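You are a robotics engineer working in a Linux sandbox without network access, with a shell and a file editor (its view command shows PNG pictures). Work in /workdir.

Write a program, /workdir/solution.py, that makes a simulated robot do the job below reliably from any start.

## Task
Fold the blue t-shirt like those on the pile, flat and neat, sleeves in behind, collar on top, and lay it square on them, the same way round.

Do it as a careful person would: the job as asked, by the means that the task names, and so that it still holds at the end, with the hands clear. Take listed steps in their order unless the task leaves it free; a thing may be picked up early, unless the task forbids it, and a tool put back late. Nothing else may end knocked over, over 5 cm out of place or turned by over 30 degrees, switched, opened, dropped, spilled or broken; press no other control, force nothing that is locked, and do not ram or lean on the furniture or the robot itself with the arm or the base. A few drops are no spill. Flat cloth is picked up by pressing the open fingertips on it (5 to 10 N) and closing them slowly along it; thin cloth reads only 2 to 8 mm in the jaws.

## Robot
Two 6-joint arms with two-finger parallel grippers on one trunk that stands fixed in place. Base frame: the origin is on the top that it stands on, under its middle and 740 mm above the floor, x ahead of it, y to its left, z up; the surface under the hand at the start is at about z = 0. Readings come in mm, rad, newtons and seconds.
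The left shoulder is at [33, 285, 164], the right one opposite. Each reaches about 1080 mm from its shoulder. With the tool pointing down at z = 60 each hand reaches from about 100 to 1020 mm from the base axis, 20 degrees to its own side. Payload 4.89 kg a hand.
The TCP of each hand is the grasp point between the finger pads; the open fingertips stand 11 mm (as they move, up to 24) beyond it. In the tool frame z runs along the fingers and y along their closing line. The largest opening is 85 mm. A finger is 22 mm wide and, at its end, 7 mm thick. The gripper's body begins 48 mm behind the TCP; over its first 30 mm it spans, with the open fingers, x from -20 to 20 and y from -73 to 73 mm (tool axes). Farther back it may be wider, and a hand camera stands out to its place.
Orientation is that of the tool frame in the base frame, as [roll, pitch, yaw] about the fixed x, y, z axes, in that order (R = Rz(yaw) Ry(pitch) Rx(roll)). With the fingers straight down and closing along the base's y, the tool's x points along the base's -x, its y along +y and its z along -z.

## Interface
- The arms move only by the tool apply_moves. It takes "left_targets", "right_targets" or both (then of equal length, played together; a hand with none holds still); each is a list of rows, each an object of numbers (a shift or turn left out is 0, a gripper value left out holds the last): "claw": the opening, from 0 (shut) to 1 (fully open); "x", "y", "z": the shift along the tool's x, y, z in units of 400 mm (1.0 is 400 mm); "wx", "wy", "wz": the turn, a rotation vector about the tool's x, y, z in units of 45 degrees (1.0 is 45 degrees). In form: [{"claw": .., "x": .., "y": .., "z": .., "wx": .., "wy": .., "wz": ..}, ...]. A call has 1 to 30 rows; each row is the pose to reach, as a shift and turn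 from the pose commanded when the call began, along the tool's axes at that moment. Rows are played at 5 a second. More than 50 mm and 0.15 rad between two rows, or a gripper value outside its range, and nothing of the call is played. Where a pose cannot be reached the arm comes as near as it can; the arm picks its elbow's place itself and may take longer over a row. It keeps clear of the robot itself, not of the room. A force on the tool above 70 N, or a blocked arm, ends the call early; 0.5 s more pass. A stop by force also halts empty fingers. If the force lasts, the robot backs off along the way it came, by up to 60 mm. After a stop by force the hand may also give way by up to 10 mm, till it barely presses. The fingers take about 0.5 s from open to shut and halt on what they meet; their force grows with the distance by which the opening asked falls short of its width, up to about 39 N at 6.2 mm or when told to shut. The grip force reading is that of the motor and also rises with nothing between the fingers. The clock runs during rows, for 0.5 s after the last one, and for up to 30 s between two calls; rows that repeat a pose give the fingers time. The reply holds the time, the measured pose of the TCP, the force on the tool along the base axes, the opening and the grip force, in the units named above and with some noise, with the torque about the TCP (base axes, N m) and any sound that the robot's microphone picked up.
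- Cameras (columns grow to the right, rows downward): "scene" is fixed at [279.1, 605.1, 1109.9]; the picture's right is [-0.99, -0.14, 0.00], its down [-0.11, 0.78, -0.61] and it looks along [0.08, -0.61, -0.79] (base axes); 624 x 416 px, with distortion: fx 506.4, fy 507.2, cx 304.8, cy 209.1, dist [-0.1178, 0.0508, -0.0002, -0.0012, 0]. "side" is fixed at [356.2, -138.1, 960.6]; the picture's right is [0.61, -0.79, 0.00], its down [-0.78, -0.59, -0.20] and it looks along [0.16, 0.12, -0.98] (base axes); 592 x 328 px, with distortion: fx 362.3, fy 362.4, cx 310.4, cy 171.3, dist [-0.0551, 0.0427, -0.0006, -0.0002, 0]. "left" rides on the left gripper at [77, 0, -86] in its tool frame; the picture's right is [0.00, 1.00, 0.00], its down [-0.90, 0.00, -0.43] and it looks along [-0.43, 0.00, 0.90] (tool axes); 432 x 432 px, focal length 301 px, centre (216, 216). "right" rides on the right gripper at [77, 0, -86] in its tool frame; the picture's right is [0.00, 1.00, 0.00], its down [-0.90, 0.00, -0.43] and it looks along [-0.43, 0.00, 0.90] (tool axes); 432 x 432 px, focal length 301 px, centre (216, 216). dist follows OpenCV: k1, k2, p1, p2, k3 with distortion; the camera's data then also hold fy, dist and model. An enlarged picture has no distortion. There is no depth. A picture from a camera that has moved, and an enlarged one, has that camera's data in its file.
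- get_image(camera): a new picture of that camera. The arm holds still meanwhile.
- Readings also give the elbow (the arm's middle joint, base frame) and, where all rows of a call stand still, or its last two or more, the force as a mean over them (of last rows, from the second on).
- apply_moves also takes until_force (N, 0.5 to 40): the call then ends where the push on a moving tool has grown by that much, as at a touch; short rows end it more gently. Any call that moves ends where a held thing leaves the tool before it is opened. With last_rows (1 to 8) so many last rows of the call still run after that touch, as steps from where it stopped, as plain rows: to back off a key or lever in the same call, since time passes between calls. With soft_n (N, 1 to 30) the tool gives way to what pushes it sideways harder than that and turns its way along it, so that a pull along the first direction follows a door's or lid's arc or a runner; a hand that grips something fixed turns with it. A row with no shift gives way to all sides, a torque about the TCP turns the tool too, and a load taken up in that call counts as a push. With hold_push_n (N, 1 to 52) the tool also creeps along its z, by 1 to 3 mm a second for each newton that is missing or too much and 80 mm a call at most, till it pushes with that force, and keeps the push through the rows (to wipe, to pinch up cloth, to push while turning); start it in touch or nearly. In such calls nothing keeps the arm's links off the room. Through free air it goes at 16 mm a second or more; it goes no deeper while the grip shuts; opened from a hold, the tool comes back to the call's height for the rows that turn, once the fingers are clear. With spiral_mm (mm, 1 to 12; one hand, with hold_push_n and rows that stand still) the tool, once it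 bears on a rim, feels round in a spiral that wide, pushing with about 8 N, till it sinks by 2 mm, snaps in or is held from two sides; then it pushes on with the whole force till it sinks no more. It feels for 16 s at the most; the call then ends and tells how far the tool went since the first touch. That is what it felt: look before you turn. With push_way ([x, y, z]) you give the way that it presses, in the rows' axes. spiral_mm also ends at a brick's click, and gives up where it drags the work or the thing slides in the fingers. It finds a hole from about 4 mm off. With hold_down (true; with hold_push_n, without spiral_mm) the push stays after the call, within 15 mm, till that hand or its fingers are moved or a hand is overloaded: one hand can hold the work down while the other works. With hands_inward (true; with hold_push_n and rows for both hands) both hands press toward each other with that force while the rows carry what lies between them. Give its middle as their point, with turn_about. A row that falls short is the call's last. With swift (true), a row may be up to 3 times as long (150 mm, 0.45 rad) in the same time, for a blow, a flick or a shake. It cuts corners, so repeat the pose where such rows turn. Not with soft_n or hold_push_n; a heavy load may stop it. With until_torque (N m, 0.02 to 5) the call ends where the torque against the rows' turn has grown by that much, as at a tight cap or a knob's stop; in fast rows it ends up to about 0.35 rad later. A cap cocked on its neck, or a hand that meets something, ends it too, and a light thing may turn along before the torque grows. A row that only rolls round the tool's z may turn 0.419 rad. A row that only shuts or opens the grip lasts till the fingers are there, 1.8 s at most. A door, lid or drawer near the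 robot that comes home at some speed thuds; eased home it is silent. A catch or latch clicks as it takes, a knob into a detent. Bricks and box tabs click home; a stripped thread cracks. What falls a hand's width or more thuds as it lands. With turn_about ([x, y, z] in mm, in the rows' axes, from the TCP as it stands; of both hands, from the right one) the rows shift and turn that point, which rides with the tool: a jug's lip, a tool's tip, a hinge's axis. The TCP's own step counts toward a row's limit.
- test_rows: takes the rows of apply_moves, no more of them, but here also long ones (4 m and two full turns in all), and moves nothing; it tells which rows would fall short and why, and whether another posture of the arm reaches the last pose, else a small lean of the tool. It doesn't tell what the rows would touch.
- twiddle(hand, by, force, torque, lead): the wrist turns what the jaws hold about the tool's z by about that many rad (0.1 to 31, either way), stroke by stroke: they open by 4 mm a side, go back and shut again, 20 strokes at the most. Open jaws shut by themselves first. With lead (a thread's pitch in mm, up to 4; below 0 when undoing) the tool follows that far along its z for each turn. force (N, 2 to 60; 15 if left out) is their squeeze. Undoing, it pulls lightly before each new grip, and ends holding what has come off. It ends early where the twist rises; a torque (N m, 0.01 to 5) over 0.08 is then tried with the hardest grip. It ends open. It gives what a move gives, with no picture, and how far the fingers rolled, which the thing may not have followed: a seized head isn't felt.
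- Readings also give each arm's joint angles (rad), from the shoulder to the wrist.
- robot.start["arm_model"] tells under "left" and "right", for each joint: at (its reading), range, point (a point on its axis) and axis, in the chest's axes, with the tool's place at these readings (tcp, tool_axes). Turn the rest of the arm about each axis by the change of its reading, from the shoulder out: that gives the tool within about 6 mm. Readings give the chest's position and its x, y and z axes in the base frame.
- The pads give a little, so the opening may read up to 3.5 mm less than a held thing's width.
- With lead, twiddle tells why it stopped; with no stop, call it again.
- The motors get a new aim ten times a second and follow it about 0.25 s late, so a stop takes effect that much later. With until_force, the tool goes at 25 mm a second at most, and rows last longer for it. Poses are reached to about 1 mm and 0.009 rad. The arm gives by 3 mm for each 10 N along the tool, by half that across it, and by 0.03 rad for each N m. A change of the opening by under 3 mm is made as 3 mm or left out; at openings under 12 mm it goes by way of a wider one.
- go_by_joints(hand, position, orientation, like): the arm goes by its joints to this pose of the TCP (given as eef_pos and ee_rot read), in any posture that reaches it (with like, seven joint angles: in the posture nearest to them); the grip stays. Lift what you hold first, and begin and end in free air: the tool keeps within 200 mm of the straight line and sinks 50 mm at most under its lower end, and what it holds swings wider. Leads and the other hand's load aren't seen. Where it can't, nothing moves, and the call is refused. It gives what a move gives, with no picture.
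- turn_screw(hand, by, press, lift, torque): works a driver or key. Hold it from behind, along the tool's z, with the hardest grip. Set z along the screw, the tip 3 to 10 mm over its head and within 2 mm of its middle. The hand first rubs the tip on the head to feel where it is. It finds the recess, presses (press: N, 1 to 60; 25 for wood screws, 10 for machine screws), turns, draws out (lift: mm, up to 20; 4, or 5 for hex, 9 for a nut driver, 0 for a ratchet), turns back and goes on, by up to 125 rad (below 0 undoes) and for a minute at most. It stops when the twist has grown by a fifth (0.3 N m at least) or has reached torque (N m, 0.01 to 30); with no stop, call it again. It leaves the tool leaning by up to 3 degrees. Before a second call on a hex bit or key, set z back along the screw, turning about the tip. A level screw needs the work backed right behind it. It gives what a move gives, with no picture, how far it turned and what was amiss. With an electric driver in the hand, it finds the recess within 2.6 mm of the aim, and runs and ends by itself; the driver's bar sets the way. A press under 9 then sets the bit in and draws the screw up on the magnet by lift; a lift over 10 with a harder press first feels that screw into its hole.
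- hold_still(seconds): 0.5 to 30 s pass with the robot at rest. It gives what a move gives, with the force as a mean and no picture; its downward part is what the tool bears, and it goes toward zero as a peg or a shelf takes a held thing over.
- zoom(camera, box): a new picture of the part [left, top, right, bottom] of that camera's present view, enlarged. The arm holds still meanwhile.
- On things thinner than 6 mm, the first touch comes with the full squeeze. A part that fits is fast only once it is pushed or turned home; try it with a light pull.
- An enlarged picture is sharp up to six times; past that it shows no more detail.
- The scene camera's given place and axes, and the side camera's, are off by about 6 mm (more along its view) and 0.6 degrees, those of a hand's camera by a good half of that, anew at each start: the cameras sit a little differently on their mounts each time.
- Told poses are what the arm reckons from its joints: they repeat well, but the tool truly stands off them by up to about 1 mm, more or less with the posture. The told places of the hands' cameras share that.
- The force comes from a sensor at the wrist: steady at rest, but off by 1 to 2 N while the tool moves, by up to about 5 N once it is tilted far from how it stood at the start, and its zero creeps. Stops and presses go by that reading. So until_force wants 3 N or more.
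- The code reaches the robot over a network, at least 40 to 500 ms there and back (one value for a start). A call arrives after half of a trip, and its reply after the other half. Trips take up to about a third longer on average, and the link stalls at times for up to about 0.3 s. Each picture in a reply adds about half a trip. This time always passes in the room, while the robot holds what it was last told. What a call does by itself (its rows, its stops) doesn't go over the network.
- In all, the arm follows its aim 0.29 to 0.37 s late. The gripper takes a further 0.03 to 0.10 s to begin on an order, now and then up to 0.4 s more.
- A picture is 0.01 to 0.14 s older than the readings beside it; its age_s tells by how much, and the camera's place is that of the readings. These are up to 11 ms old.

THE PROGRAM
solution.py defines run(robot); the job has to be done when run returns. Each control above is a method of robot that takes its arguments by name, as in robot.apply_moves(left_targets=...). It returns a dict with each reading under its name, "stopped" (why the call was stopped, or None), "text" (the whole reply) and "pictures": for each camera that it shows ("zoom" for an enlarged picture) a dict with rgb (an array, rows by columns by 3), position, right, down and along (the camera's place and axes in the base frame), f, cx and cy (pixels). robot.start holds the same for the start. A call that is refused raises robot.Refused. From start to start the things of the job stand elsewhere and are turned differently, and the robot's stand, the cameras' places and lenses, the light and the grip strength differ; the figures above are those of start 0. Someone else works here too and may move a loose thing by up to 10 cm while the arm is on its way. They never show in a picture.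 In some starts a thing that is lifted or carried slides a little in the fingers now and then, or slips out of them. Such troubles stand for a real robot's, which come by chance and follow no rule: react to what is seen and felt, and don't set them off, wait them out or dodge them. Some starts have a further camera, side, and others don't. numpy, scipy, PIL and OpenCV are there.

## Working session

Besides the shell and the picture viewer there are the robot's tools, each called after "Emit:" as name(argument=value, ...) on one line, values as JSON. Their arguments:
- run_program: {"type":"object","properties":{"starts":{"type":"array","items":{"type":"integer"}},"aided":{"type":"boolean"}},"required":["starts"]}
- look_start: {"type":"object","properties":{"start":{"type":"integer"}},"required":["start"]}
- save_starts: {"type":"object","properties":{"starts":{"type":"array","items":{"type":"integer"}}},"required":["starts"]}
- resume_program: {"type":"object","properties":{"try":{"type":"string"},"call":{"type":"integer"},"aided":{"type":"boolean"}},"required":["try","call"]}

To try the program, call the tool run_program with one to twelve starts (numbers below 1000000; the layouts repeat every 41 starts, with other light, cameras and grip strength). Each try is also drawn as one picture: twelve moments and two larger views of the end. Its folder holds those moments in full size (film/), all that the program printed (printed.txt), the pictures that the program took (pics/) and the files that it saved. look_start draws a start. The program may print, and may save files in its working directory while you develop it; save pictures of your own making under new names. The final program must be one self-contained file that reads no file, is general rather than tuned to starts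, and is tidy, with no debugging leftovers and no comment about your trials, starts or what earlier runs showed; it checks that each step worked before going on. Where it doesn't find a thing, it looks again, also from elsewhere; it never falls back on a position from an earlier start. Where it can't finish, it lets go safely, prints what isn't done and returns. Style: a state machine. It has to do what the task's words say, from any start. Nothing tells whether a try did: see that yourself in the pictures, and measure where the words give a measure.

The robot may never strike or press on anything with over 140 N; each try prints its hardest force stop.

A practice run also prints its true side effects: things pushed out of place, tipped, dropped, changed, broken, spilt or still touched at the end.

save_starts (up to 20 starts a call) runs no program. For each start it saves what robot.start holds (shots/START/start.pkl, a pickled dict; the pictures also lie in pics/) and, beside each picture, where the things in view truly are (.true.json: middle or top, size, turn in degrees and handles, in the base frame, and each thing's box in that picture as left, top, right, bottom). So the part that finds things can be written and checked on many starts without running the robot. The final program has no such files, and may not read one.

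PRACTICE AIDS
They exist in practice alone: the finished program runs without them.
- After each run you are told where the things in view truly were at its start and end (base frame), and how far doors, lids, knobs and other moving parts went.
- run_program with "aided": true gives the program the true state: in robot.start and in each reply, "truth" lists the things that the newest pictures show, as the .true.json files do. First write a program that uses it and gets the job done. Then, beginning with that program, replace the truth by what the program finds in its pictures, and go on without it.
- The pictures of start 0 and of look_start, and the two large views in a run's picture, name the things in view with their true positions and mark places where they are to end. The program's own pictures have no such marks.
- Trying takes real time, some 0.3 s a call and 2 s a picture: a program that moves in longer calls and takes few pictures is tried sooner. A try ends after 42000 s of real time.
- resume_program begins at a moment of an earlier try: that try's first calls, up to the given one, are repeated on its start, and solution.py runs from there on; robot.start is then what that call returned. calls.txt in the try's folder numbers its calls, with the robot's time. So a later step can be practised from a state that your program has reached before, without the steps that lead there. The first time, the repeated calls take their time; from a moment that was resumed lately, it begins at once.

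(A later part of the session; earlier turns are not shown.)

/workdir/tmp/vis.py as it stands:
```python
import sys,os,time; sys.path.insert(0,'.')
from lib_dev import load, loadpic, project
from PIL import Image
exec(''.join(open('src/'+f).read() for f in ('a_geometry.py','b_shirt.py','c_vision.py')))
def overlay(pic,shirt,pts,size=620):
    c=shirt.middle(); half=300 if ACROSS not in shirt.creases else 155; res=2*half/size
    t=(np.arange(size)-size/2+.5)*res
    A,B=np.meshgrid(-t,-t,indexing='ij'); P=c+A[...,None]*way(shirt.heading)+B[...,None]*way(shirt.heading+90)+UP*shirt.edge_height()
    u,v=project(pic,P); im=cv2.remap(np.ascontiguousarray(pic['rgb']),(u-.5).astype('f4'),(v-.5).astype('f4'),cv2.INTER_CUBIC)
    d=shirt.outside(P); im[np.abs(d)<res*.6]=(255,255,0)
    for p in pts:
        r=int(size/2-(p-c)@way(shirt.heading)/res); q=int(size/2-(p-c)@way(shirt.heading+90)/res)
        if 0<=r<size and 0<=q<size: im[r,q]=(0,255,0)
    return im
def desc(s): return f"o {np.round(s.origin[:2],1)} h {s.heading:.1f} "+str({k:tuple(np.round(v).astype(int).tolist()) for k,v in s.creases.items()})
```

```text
  [86] t=174.8 w=2362 n=3  L[ 25 -56 260   0 -28 109] R[-121 -109  256  -10  -23  109] err [0. 0. 0.][0. 0. 0.] open [49.9 50.3] Fz [1.3 1.7]
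  [87] t=175.7 w=2378 n=1  L[ 25 -56 260   0 -28 109] R[-121 -109  256  -10  -23  109] err [0. 0. 0.][0. 0. 0.] open [49.9 50.3] Fz [1.4 1.9]
Not done: the folded shirt is not on the pile.

start 24: the program ran to its end; ended at 224 s after 93 calls; force stops 0; side effects: none; picture: runs/019_start24/film.png
truly, at the start (base frame, mm): blue t-shirt middle [334.0, -9.0, 2.0], its own corners (two of the hem, then the upper outer ends) [[517.0, -227.0, 2.0], [185.0, -252.0, 2.0], [73.0, 87.0, 3.0], [577.0, 124.0, 3.0]], the middle of its top edge [318.0, 193.0, 2.0], 100% lying open; folded blue t-shirt middle [314.0, -390.0, 52.0], turned -118.0 degrees; folded blue t-shirt middle [318.0, -384.0, 31.0], turned -117.0 degrees; folded blue t-shirt middle [310.0, -387.0, 10.0], turned -119.0 degrees
truly, at the end (base frame, mm): blue t-shirt middle [311.0, -452.0, 75.0], its own corners (two of the hem, then the upper outer ends) [[403.0, -454.0, 76.0], [365.0, -510.0, 75.0], [332.0, -469.0, 68.0], [321.0, -505.0, 80.0]], the middle of its top edge [412.0, -492.0, 64.0], 27% lying open; folded blue t-shirt middle [325.0, -461.0, 52.0], turned -112.0 degrees; folded blue t-shirt middle [327.0, -444.0, 31.0], turned -113.0 degrees; folded blue t-shirt middle [317.0, -435.0, 10.0], turned -117.0 degrees
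5 -0.2] open [46.2 46.2] Fz [0.6 0.2]
  [79] t=194.8 w=1872 n=20  L[ 438 -230   64    0   14  -80] R[ 292 -255   64    0  -14  100] err [-0.8  0.7 -0.5][ 1.1  0.6 -0.2] open [46.2 46.2] Fz [ 1.1 -0.3]
  [80] look left w=1873
  [81] look right w=1874
   close-up 2322 [-9.7  0.8  2.2  4.4 18.6]
  [82] t=197.4 w=1890 n=3  L[ 439 -233    9    0    6  -80] R[ 290 -257    8    0   -7   99] err [ 0.  -0.4  0.8][-0.5 -0.1 -0.4] open [46.2 46.2] Fz [1.1 0.6]
  [83] t=199.0 w=1937 n=3 P L[ 439 -233    5    0    6  -80] R[ 291 -256    3    0   -7   99] err [-0.2  0.  -3.8][ 0.4  1.  -4.7] open [46.2 46.2] Fz [2.4 1.7]
  [84] t=201.7 w=2055 n=9 P L[ 436 -213    8    0   14  -81] R[ 288 -236    7    0  -14  100] err [ 0.4 -0.1 -1.9][ 0.7  0.2 -1.2] open [6.7 8.5] Fz [8.5 8.2]
  [85] t=203.1 w=2109 n=2  L[ 434 -203   74    0   14  -81] R[ 285 -228   74    0  -14   99] err [-0.7  1.2 -2.9][-1.2  0.6 -3.1] open [6.3 8.1] Fz [ 0.9 -0.7]
  [86] t=207.4 w=2228 n=17  L[ 367 -312  261   -3    9  -33] R[ 286 -439  261    1  -15  147] err [ 0.6 -0.5 -0.1][ 1.2 -1.1  0.2] open [6.3 8.1] Fz [ 0.6 -0.7]
  [87] t=211.8 w=2337 n=17  L[ 391 -402  103   -3    2  -23] R[ 333 -539  103    0   -3  157] err [-0.  -0.8 -0.1][-0.1  0.9 -0.3] open [5.9 7.8] Fz [ 0.9 -0.2]
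  [88] t=213.1 w=2375 n=2  L[ 407 -408   72   -4   -1  -23] R[ 348 -547   73    0    0  157] err [-0.3  0.3  2.5][-0.6 -0.1  3.2] open [6.3 7.8] Fz [6.6 9. ]
  [89] t=215.1 w=2423 n=5  L[ 435 -420   65   -5   -3  -23] R[ 376 -559   64    0    0  157] err [ 0.4 -0.2  0.9][ 0.2 -0.7 -0.8] open [60.7 61.4] Fz [6.2 9.1]
  [90] t=216.4 w=2448 n=2  L[ 434 -420   86   -5   -6  -23] R[ 376 -558   87    0    0  157] err [-0.4 -0.  -3.5][ 0.   1.  -2.3] open [60.3 60.3] Fz [-0.6  0.4]
  [91] t=217.8 w=2451 n=2  L[ 434 -420  160   -6   -9  -23] R[ 376 -559  159    0    0  157] err [-0.1  0.3  0.5][-0.3  0.2  0. ] open [60.3 60.3] Fz [-0.5 -0.5]
   pile o [   9.1 -340.4] h -21.1 {1: (114, 102), -1: (82, 95), 0: (223, 226)} box [ 326.9 -456.5] -22.8 227x197 top 55.8
== verify
  [92] t=223.4 w=2456 n=22  L[332 479 331   0   0  90] R[ 325 -394  288   26    0  180] err [ 2.  -1.2  1. ][ 0.4 -0.2  0.1] open [85.1 85.1] Fz [0.7 0.8]
  [93] look right w=2456
      TRUTH {'corners': [[447, -418, 76], [261, -329, 68], [187, -502, 69], [382, -560, 71]], 'top_z': 97, 'neck': [412, -492, 64]}
      TRUTH [325.0, -461.0, 52.0] -112.0
      TRUTH [327.0, -444.0, 31.0] -113.0
      TRUTH [317.0, -435.0, 10.0] -117.0
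The shirt lies folded on the pile.

start 27: the program ran to its end; ended at 155 s after 68 calls; force stops 0; side effects: none; picture: runs/019_start27/film.png
truly, at the start (base frame, mm): blue t-shirt middle [349.0, -6.0, 2.0], its own corners (two of the hem, then the upper outer ends) [[532.0, -224.0, 2.0], [200.0, -249.0, 2.0], [88.0, 90.0, 3.0], [592.0, 127.0, 3.0]], the middle of its top edge [333.0, 196.0, 2.0], 100% lying open; folded blue t-shirt middle [296.0, -427.0, 52.0], turned -90.0 degrees; folded blue t-shirt middle [304.0, -421.0, 31.0], turned -89.0 degrees
truly, at the end (base frame, mm): blue t-shirt middle [359.0, -146.0, 13.0], its own corners (two of the hem, then the upper outer ends) [[405.0, -225.0, 14.0], [331.0, -233.0, 15.0], [352.0, -183.0, 5.0], [313.0, -180.0, 17.0]], the middle of its top edge [367.0, -254.0, 2.0], 28% lying open; folded blue t-shirt middle [297.0, -438.0, 52.0], turned -90.0 degrees; folded blue t-shirt middle [304.0, -427.0, 31.0], turned -89.0 degrees; folded blue t-shirt middle [296.0, -434.0, 10.0], turned -92.0 degrees
54] t=116.2 w=1110 n=3 P L[410 182   5  -8   0 -86] R[266 171   4  -8   0  94] err [-0.2  0.1 -2.1][ 0.8  0.3 -2.1] open [34.8 34. ] Fz [4.  3.9]
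  [55] t=123.2 w=1307 n=7 P L[411 168   6  -8   0 -86] R[267 156   5  -8   0  94] err [ 0.  -0.2 -0.6][ 0.2  0.2 -0.9] open [5.2 2.4] Fz [7.2 6.1]
  [56] t=124.4 w=1342 n=2  L[412 157  42  -7   2 -86] R[266 146  42  -7  -6  94] err [-1.3 -0.4 -2.5][-0.3 -0.3 -2.5] open [4.8 2.4] Fz [-0.3 -0.3]
  [57] t=128.8 w=1466 n=18  L[ 439 -214   63   -1   33  -86] R[ 292 -227   64    3  -28   94] err [-0.1  0.4  0.7][-0.4 -0.2  1. ] open [4.4 2. ] Fz [1.3 0.9]
  [58] t=130.0 w=1502 n=2  L[ 440 -223   23    0   34  -86] R[ 294 -234   22    0  -28   95] err [ 0.7 -0.1  0.7][ 1.1 -0.2  0.2] open [4.8 2. ] Fz [1.9 2.1]
  [59] t=133.1 w=1593 n=7  L[ 440 -233   22    0    7  -86] R[ 293 -244   23    0   -4   94] err [-0.6 -0.3 -0.3][-0.4  0.6  0.4] open [34.8 32.4] Fz [-0.1  0.3]
  [60] t=134.8 w=1640 n=5  L[ 444 -293   22   -1    7  -86] R[ 298 -304   22    1   -6   94] err [-0.   0.3 -0.4][ 0.2  0.3 -0.3] open [34.8 32.4] Fz [0.4 0.7]
  [61] t=136.1 w=1643 n=2  L[ 444 -293   92    0    8  -86] R[ 298 -305   92    0   -7   94] err [-0.3 -0.2 -0.3][-0.  -0.1  0.1] open [34.8 32.4] Fz [-0.2 -0.1]
== inspect
  [62] t=140.9 w=1647 n=20  L[387  93 259   0   4   2] R[ 364 -229  228   13   -3   92] err [-0.3  0.1 -0.8][ 1.4  0.  -1.3] open [85.2 85.2] Fz [0.3 0. ]
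  [63] t=145.8 w=1651 n=20  L[331 480 331   0   0  90] R[ 427 -154  248   25    0   90] err [0.6 0.1 1. ][-0.2 -0.9  0.6] open [85.2 85.2] Fz [ 0.1 -0.3]
  [64] look right w=1651
   shirt o [326.2 180.9] h -84.9 {1: (104, 100), -1: (93, 91), 0: (223, 226)} box [ 361.2 -155.6] -85.1 227x192 top 0.0
   misfit [-8.2 -2.4 -0.   2.7  7. ]
      TRUTH {'corners': [[451, -246, 7], [447, -42, 23], [259, -57, 22], [281, -262, 23]], 'top_z': 33, 'neck': [367, -254, 2]}
== stack
  [65] t=149.0 w=1654 n=8  L[330 480 330   0   0  90] R[ 362 -423  268   25    0   90] err [-0.4  0.3 -0.3][-0.2  0.3  0.1] open [85.2 85.2] Fz [ 0.  -0.7]
  [66] look right w=1655
   plan cost 7647 margin -29 senses [-1 -1]
STACK: the arms cannot reach
== recover
  [67] t=153.6 w=1661 n=3  L[330 480 330   0   0  90] R[ 362 -423  268   26    0   90] err [-0.1  0.1  0. ][ 0.4  0.  -0.2] open [50.4 50.4] Fz [-0.1  0.1]
  [68] t=154.6 w=1662 n=1  L[330 480 330   0   0  90] R[ 362 -423  267   25    0   90] err [0.  0.1 0. ][ 0.3  0.1 -0.1] open [50.4 50.4] Fz [0.1 0.1]
Not done: the folded shirt is not on the pile.
```

```bash
cd /workdir && for s in 2 6 9 32 37 0; do echo "######## $s"; grep -v '^  \[' runs/019_start$s/printed.txt | cut -c1-220; done
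```

```text
######## 2
VARIANT {'release': 0}
== survey
   pile o [ -18.6 -346.1] h -20.0 {1: (95, 95), -1: (95, 95), 0: (226, 226)} box [ 300. -462.] -20.0 226x190 top 60.0
   shirt o [ 427.2 -252.6] h 100.0 {}
== calibrate
   mounts {'left': [-2.03, -3.28, 2.47, -0.33, -0.04, -0.45], 'right': [-5.44, -1.77, 5.71, -0.08, 0.64, -0.12]}
== measure_pile
   pile o [ -16.  -327.5] h -22.7 {1: (70, 95), -1: (84, 95), 0: (227, 228)} box [ 297.  -459.6] -21.7 225x183 top 57.9
      TRUTH {'corners': [[590, -221, 2], [617, 135, 3], [119, 51, 3], [261, -276, 2]], 'top_z': 8, 'neck': [353, 180, 2]}
      TRUTH [296.0, -460.0, 52.0] -114.0
      TRUTH [301.0, -456.0, 31.0] -112.0
      TRUTH [294.0, -458.0, 10.0] -115.0
== inspect
   shirt o [ 426.4 -249.4] h 99.9 {}
   misfit [-2.2 -1.8 -0.3  1.3  1.8]
      TRUTH {'corners': [[590, -221, 2], [617, 135, 3], [119, 51, 3], [261, -276, 2]], 'top_z': 8, 'neck': [353, 180, 2]}
== fold_side
   plan cost 0 margin 12 senses [1 1]
   close-up 1755 [-3.  -0.8  0.6  1.2  2.5]
== inspect
   shirt o [ 430.3 -251.7] h 99.1 {-1: (98, 82)}
   misfit [-4.7 -3.6 -0.8  1.6  2.3]
      TRUTH {'corners': [[523, -232, 2], [441, 189, 5], [124, 53, 2], [265, -275, 2]], 'top_z': 21, 'neck': [360, 179, 2]}
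== fold_side
   plan cost 0 margin 33 senses [1 1]
   close-up 2139 [-3.7 -1.4 -0.5  0.1  3.1]
== inspect
   shirt o [ 429.6 -252.3] h 100.1 {1: (98, 84), -1: (97, 92)}
   misfit [-7.1 -4.7 -0.5  1.8  2.8]
      TRUTH {'corners': [[522, -233, 2], [445, 185, 8], [275, 161, 6], [334, -265, 2]], 'top_z': 23, 'neck': [355, 177, 2]}
== fold_across
   plan cost 105 margin 9 senses [1 1]
   close-up 1952 [-4.4 -2.   0.2  1.4  7. ]
FOLD_ACROSS: a move fell short
== recover
== inspect
   shirt o [360.8 186.3] h -80.8 {1: (80, 94), -1: (83, 114), 0: (223, 231)} box [ 407.1 -150.1] -81.9 225x199 top 0.0
   misfit [-9.4 -4.8 -0.   4.2 10.1]
      TRUTH {'corners': [[522, -231, 2], [486, -31, 9], [299, -54, 7], [334, -263, 2]], 'top_z': 53, 'neck': [384, -206, 36]}
== stack
   plan cost 52 margin 9 senses [ 1 -1]
   close-up 2467 [-9.  -1.5  1.5  3.4 18.1]
   pile o [ -16.3 -329.1] h -22.6 {1: (71, 94), -1: (82, 95), 0: (227, 227)} box [ 296.5 -460.8] -21.9 225x181 top 57.9
== verify
      TRUTH {'corners': [[418, -402, 76], [223, -353, 68], [185, -512, 80], [345, -575, 64]], 'top_z': 132, 'neck': [298, -531, 90]}
      TRUTH [296.0, -460.0, 52.0] -114.0
      TRUTH [301.0, -456.0, 31.0] -112.0
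      TRUTH [294.0, -458.0, 10.0] -115.0
The shirt lies folded on the pile.
######## 6
VARIANT {'release': 0}
== survey
   pile o [ 118.4 -567.5] h 30.0 {1: (95, 95), -1: (95, 95), 0: (226, 226)} box [ 412. -398.] 30.0 226x190 top 60.0
   shirt o [ 356.8 -196.6] h 80.0 {}
== calibrate
   mounts {'left': [-1.44, -3.16, 3.39, -0.45, 0.05, -0.75], 'right': [0.82, 0.22, 1.83, 0.03, 0.19, -0.25]}
== measure_pile
   pile o [ 122.4 -571.9] h 31.1 {1: (67, 96), -1: (86, 95), 0: (227, 227)} box [ 414.  -398.4] 32.4 225x183 top 56.8
      TRUTH {'corners': [[662, 115, 3], [163, 189, 3], [197, -167, 2], [527, -215, 2]], 'top_z': 8, 'neck': [426, 239, 2]}
      TRUTH [413.0, -399.0, 52.0] -59.0
      TRUTH [414.0, -396.0, 31.0] -58.0
      TRUTH [413.0, -404.0, 10.0] -61.0
== inspect
   shirt o [ 362.6 -193.2] h 82.0 {}
   misfit [-2.4 -1.9 -0.4  1.1  1.7]
      TRUTH {'corners': [[662, 115, 3], [163, 189, 3], [197, -167, 2], [527, -215, 2]], 'top_z': 8, 'neck': [426, 239, 2]}
== fold_side
   plan cost 0 margin 26 senses [1 1]
   close-up 2104 [-56.3  -1.3  -0.8   0.2   1.4]
== inspect
   shirt o [ 367.2 -195.6] h 81.2 {-1: (96, 81)}
   misfit [-4.5 -3.5 -0.7  1.6  2.2]
      TRUTH {'corners': [[513, 219, 6], [170, 189, 2], [202, -167, 2], [459, -206, 2]], 'top_z': 21, 'neck': [433, 235, 2]}
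== fold_side
   plan cost 0 margin 28 senses [1 1]
   close-up 2130 [-2.6 -1.1 -0.2  0.9  3.1]
== inspect
   shirt o [ 364.5 -197.9] h 81.8 {1: (96, 87), -1: (99, 83)}
   misfit [-7.2 -4.5 -0.5  1.6  2.2]
      TRUTH {'corners': [[508, 220, 6], [347, 244, 5], [271, -178, 5], [459, -206, 2]], 'top_z': 28, 'neck': [428, 235, 2]}
== fold_across
   plan cost 134 margin 8 senses [-1  1]
   close-up 2165 [-55.5  -1.    0.2   2.1  10.4]
== inspect
   shirt o [391.9 225. ] h -92.4 {1: (118, 89), -1: (70, 107), 0: (219, 229)} box [ 375.8 -112.7] -96.8 228x194 top 0.0
   misfit [-13.7  -3.1  -0.    2.6   5.8]
      TRUTH {'corners': [[482, -17, 23], [297, 9, 5], [290, -208, 18], [454, -210, 23]], 'top_z': 37, 'neck': [370, -212, 2]}
== stack
   plan cost 12 margin 9 senses [ 1 -1]
   close-up 2479 [-9.1  0.9  2.   3.2 15.9]
   pile o [ 108.2 -559.3] h 29.7 {1: (41, 82), -1: (134, 134), 0: (211, 208)} box [ 410.8 -422. ] 32.4 242x207 top 56.8
== verify
      TRUTH {'corners': [[537, -437, 80], [438, -302, 76], [266, -406, 90], [365, -564, 75]], 'top_z': 96, 'neck': [489, -366, 64]}
      TRUTH [410.0, -436.0, 52.0] -59.0
      TRUTH [414.0, -401.0, 31.0] -59.0
      TRUTH [412.0, -409.0, 10.0] -61.0
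The shirt lies folded on the pile.
######## 9
VARIANT {'release': 0}
== survey
   pile o [  53.4 -258.1] h -20.0 {1: (95, 95), -1: (95, 95), 0: (226, 226)} box [ 372. -374.] -20.0 226x190 top 60.0
   shirt o [ 420. -200.] h 90.0 {}
== calibrate
   mounts {'left': [2.07, 1.54, 2.79, 0.24, 0.21, -0.17], 'right': [-1.62, 1.59, -0.31, -0.04, -0.18, 0.29]}
== measure_pile
   pile o [  57.2 -281.6] h -17.3 {1: (68, 96), -1: (86, 95), 0: (226, 226)} box [ 380.7 -383.7] -16.0 226x184 top 56.0
      TRUTH {'corners': [[593, -197, 2], [671, 152, 3], [166, 140, 3], [260, -204, 2]], 'top_z': 8, 'neck': [416, 234, 2]}
      TRUTH [379.0, -385.0, 52.0] -108.0
      TRUTH [384.0, -384.0, 31.0] -107.0
      TRUTH [377.0, -386.0, 10.0] -109.0
== inspect
   shirt o [ 427.1 -201.8] h 91.6 {}
   misfit [-2.1 -1.7 -0.3  1.3  1.7]
      TRUTH {'corners': [[593, -197, 2], [671, 152, 3], [166, 140, 3], [260, -204, 2]], 'top_z': 8, 'neck': [416, 234, 2]}
== fold_side
   plan cost 0 margin 33 senses [1 1]
   close-up 1852 [-34.4  -1.2  -0.7  -0.    1.1]
== inspect
   shirt o [ 430.2 -202.6] h 91.0 {-1: (98, 85)}
   misfit [-4.  -3.  -0.7  1.5  2.1]
      TRUTH {'corners': [[523, -199, 2], [504, 230, 5], [170, 141, 2], [262, -204, 2]], 'top_z': 20, 'neck': [422, 232, 2]}
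== fold_side
   plan cost 0 margin 31 senses [1 1]
   close-up 2286 [-66.5  -1.1  -0.5   0.2   3.4]
== inspect
   shirt o [ 431.7 -205.5] h 92.0 {1: (101, 89), -1: (95, 90)}
   misfit [-7.3 -5.  -0.5  1.6  2.7]
      TRUTH {'corners': [[522, -199, 2], [506, 225, 10], [336, 226, 5], [333, -203, 2]], 'top_z': 24, 'neck': [418, 230, 2]}
== fold_across
   plan cost 106 margin 8 senses [-1  1]
   close-up 2440 [-58.4  -2.2  -0.5   0.9   6.4]
== inspect
   shirt o [399.9 212.4] h -86.1 {1: (108, 95), -1: (98, 91), 0: (220, 221)} box [ 425.6 -122.9] -86.5 231x190 top 0.0
   misfit [-8.  -3.2  0.1  2.3  6.3]
      TRUTH {'corners': [[512, -221, 17], [516, -6, 11], [327, -14, 7], [344, -227, 13]], 'top_z': 32, 'neck': [429, -225, 2]}
== stack
   plan cost 3 margin 10 senses [ 1 -1]
   close-up 2490 [-14.    1.4   2.5   5.   17.6]
   pile o [  55.  -353.4] h -10.2 {1: (132, 112), -1: (78, 94), 0: (218, 226)} box [ 388.9 -400.8] -12.7 230x207 top 56.0
== verify
      TRUTH {'corners': [[481, -481, 70], [387, -164, 19], [302, -249, 41], [326, -469, 74]], 'top_z': 109, 'neck': [486, -427, 64]}
      TRUTH [388.0, -413.0, 52.0] -102.0
      TRUTH [385.0, -386.0, 31.0] -107.0
      TRUTH [377.0, -388.0, 10.0] -109.0
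Not done: the shirt does not lie square on the pile.
######## 32
VARIANT {'release': 0}
== survey
   pile o [-193.8 -155.1] h -10.0 {1: (95, 95), -1: (95, 95), 0: (226, 226)} box [ 140. -214.] -10.0 226x190 top 60.0
   shirt o [327.7 -71.1] h 95.0 {}
== calibrate
   mounts {'left': [0.5, 0.05, 2.83, -0.02, 0.3, -0.5], 'right': [-1.23, -1.34, -3.03, -0.6, 0.2, -0.42]}
== measure_pile
   pile o [-202.6 -173.3] h -8.5 {1: (69, 97), -1: (86, 95), 0: (227, 226)} box [ 132.7 -224.6] -7.2 226x184 top 56.3
      TRUTH {'corners': [[498, -48, 2], [541, 306, 3], [40, 244, 3], [168, -89, 2]], 'top_z': 8, 'neck': [279, 362, 2]}
      TRUTH [132.0, -224.0, 52.0] -99.0
      TRUTH [138.0, -226.0, 31.0] -98.0
      TRUTH [131.0, -232.0, 10.0] -101.0
== inspect
   shirt o [332.9 -70.3] h 97.5 {}
   misfit [-3.9 -1.9 -0.3  1.3  1.9]
      TRUTH {'corners': [[498, -48, 2], [541, 306, 3], [40, 244, 3], [168, -89, 2]], 'top_z': 8, 'neck': [279, 362, 2]}
== fold_side
   plan cost 26 margin 10 senses [1 1]
   close-up 2001 [-53.4  -1.5  -0.8   0.4   1.6]
== inspect
   shirt o [338.4 -72.7] h 97.0 {-1: (97, 84)}
   misfit [-4.8 -3.4 -0.7  1.5  2.3]
      TRUTH {'corners': [[432, -56, 13], [368, 367, 4], [45, 244, 2], [172, -90, 2]], 'top_z': 22, 'neck': [286, 360, 2]}
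== fold_side
   plan cost 5 margin 10 senses [1 1]
   close-up 2088 [-65.1  -1.8  -1.2  -0.4   1.3]
== inspect
   shirt o [336.1 -74.5] h 97.7 {1: (99, 88), -1: (97, 88)}
   misfit [-6.7 -4.3 -0.5  1.7  2.6]
      TRUTH {'corners': [[430, -58, 13], [369, 362, 11], [200, 345, 5], [241, -82, 2]], 'top_z': 27, 'neck': [282, 358, 2]}
== fold_across
   plan cost 364 margin 7 senses [1 1]
   close-up 2063 [-52.7  -3.2  -1.9  -0.4   3.6]
== inspect
   shirt o [279.9 349.4] h -81.7 {1: (104, 93), -1: (78, 105), 0: (221, 228)} box [326.8  14.3] -84.2 227x195 top 0.0
   misfit [-11.4  -2.6   0.    2.4   6.4]
      TRUTH {'corners': [[429, -68, 12], [413, 135, 10], [227, 110, 28], [240, -76, 2]], 'top_z': 35, 'neck': [343, -84, 2]}
== stack
   plan cost 161 margin 10 senses [ 1 -1]
   close-up 2455 [-11.5  -0.5   2.2   3.6  19.3]
   pile o [-203.7 -172.6] h -8.5 {1: (70, 94), -1: (86, 95), 0: (219, 230)} box [ 130.4 -224.6] -7.5 228x182 top 56.3
== verify
      TRUTH {'corners': [[233, -142, 65], [30, -119, 83], [25, -263, 83], [217, -306, 84]], 'top_z': 121, 'neck': [232, -225, 64]}
      TRUTH [135.0, -224.0, 52.0] -100.0
      TRUTH [140.0, -227.0, 31.0] -99.0
      TRUTH [133.0, -232.0, 10.0] -101.0
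The shirt lies folded on the pile.
######## 37
VARIANT {'release': 0}
== survey
   pile o [ -39. -422.] h 0.0 {1: (95, 95), -1: (95, 95), 0: (226, 226)} box [ 300. -422.] 0.0 226x190 top 60.0
   shirt o [ 392.3 -183.1] h 85.0 {}
== calibrate
   mounts {'left': [-0.59, 0.18, 6.03, -0.19, 0.23, -0.03], 'right': [-1.78, 2.85, -2.75, 0.11, 0.08, 0.04]}
== measure_pile
   pile o [ -43.  -436.2] h 2.2 {1: (77, 92), -1: (84, 95), 0: (229, 223)} box [ 295.7 -425.1] 2.5 226x182 top 57.3
      TRUTH {'corners': [[676, 145, 3], [174, 195, 3], [225, -158, 2], [556, -191, 2]], 'top_z': 8, 'neck': [434, 258, 2]}
      TRUTH [296.0, -426.0, 52.0] -88.0
      TRUTH [304.0, -419.0, 31.0] -87.0
      TRUTH [297.0, -427.0, 10.0] -90.0
== inspect
   shirt o [ 390.1 -175.9] h 84.6 {}
   misfit [-2.  -1.7 -0.2  1.3  1.8]
      TRUTH {'corners': [[676, 145, 3], [174, 195, 3], [225, -158, 2], [556, -191, 2]], 'top_z': 8, 'neck': [434, 258, 2]}
== fold_side
   plan cost 0 margin 22 senses [1 1]
   close-up 1693 [-1.7 -0.3  0.6  1.3  2.3]
== inspect
   shirt o [ 395.2 -178.5] h 83.9 {-1: (96, 82)}
   misfit [-4.2 -3.2 -0.7  1.6  2.2]
      TRUTH {'corners': [[521, 243, 6], [180, 195, 2], [229, -158, 2], [488, -185, 2]], 'top_z': 21, 'neck': [440, 255, 2]}
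== fold_side
   plan cost 0 margin 33 senses [1 1]
   close-up 2133 [-47.6  -1.9  -0.4   1.    3.8]
== inspect
   shirt o [ 391.4 -181. ] h 84.6 {1: (95, 87), -1: (97, 84)}
   misfit [-6.8 -4.3 -0.5  1.6  2.7]
      TRUTH {'corners': [[515, 243, 5], [353, 259, 6], [297, -166, 2], [486, -186, 2]], 'top_z': 30, 'neck': [434, 254, 2]}
== fold_across
   plan cost 49 margin 8 senses [-1  1]
   close-up 2150 [-40.7  -2.2   0.2   2.1  11.8]
FOLD_ACROSS: a move fell short
== recover
== inspect
   shirt o [420.  246.7] h -94.2 {1: (97, 99), -1: (106, 86), 0: (230, 226)} box [399.3 -92.5] -92.7 224x188 top 0.0
   misfit [-9.5 -3.   0.1  2.3  4.7]
      TRUTH {'corners': [[501, 6, 9], [313, 21, 20], [315, -187, 21], [472, -192, 21]], 'top_z': 35, 'neck': [391, -190, 2]}
== stack
   plan cost 1732 margin 5 senses [-1 -1]
   close-up 2251 [-4.1  1.1  2.   3.3 16.4]
STACK: a move fell short
== recover
== inspect
   shirt o [251.  249.5] h -74.4 {1: (10, 97), -1: (193, 97), 0: (242, 247)} box [328.8 -90.4] -62.2 207x196 top 0.0
   misfit [-16.4  -8.3   0.1   7.3  13.3]
      TRUTH {'corners': [[457, -139, 2], [380, 21, 4], [212, -34, 2], [319, -204, 6]], 'top_z': 79, 'neck': [324, -44, 34]}
== stack
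   plan cost 67 margin 7 senses [ 1 -1]
   close-up 2394 [-14.3  -2.1   0.3   2.4  24. ]
   pile o [ -41.9 -437.9] h 2.5 {1: (69, 93), -1: (85, 96), 0: (226, 226)} box [ 297.  -426.2] 3.3 226x181 top 57.3
== verify
      TRUTH {'corners': [[385, -497, 66], [301, -208, 17], [182, -249, 2], [286, -501, 74]], 'top_z': 116, 'neck': [267, -259, 4]}
      TRUTH [296.0, -426.0, 52.0] -88.0
      TRUTH [304.0, -419.0, 31.0] -87.0
      TRUTH [297.0, -427.0, 10.0] -90.0
Not done: the shirt does not lie square on the pile.
######## 0
VARIANT {'release': 1}
== survey
   pile o [ -15. -406.] h 0.0 {1: (95, 95), -1: (95, 95), 0: (226, 226)} box [ 324. -406.] 0.0 226x190 top 60.0
   shirt o [ 444. -208.] h 90.0 {}
== calibrate
   mounts {'left': [-1.0, -0.2, -4.88, 0.04, -0.33, 0.02], 'right': [-4.75, 3.71, 0.24, 0.37, 0.19, 0.37]}
== measure_pile
   pile o [ -14.2 -396.2] h -1.5 {1: (72, 95), -1: (83, 95), 0: (225, 224)} box [ 324.  -406.8] -0.8 227x183 top 53.5
      TRUTH {'corners': [[703, 128, 3], [199, 149, 3], [270, -200, 2], [603, -214, 2]], 'top_z': 8, 'neck': [455, 227, 2]}
      TRUTH [324.0, -409.0, 52.0] -92.0
      TRUTH [330.0, -404.0, 31.0] -90.0
      TRUTH [324.0, -412.0, 10.0] -93.0
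== inspect
   shirt o [ 436.3 -208.4] h 87.4 {}
   misfit [-2.2 -1.8 -0.2  1.4  2. ]
      TRUTH {'corners': [[703, 128, 3], [199, 149, 3], [270, -200, 2], [603, -214, 2]], 'top_z': 8, 'neck': [455, 227, 2]}
== fold_side
   plan cost 0 margin 18 senses [1 1]
   close-up 1718 [-0.9 -0.1  0.1  0.5  1.5]
== inspect
   shirt o [ 440.9 -209.8] h 87.0 {-1: (93, 90)}
   misfit [-4.2 -3.2 -0.6  1.6  2.3]
      TRUTH {'corners': [[550, 212, 8], [204, 149, 2], [275, -201, 2], [533, -213, 2]], 'top_z': 20, 'neck': [460, 224, 2]}
== fold_side
   plan cost 0 margin 33 senses [1 1]
   close-up 2128 [-3.3 -0.9 -0.2  0.8  3.9]
== inspect
   shirt o [ 440.6 -211.7] h 87.9 {1: (97, 88), -1: (97, 91)}
   misfit [-6.6 -4.2 -0.6  1.7  2.4]
      TRUTH {'corners': [[545, 212, 7], [372, 223, 5], [346, -206, 2], [537, -211, 2]], 'top_z': 23, 'neck': [455, 223, 2]}
== fold_across
   plan cost 111 margin 8 senses [-1  1]
   close-up 2113 [-23.2  -1.6  -0.5   0.9   7.5]
== inspect
   shirt o [460.8 216.7] h -93.0 {1: (85, 99), -1: (113, 91), 0: (227, 227)} box [ 443.2 -122.4] -90.6 225x191 top 0.0
   misfit [-6.6 -2.6  0.   1.8  2.9]
      TRUTH {'corners': [[540, -17, 7], [351, -11, 18], [346, -201, 2], [525, -220, 9]], 'top_z': 32, 'neck': [438, -221, 7]}
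== stack
   plan cost 19 margin 9 senses [ 1 -1]
   close-up 2429 [-7.5  0.8  2.7  3.7 16. ]
   pile o [ -14.  -398.8] h -1.3 {1: (71, 94), -1: (85, 96), 0: (224, 224)} box [ 323.9 -408.3] -0.4 228x183 top 53.5
== verify
      TRUTH {'corners': [[414, -316, 63], [226, -305, 73], [211, -494, 82], [400, -506, 64]], 'top_z': 95, 'neck': [418, -417, 64]}
      TRUTH [327.0, -409.0, 52.0] -91.0
      TRUTH [333.0, -404.0, 31.0] -90.0
      TRUTH [327.0, -412.0, 10.0] -93.0
The shirt lies folded on the pile.
```

```bash
cd /workdir && python3 tmp/stages.py '019_start2' '019_start6' '019_start9' '019_start32'
```

```text
(no output)
```

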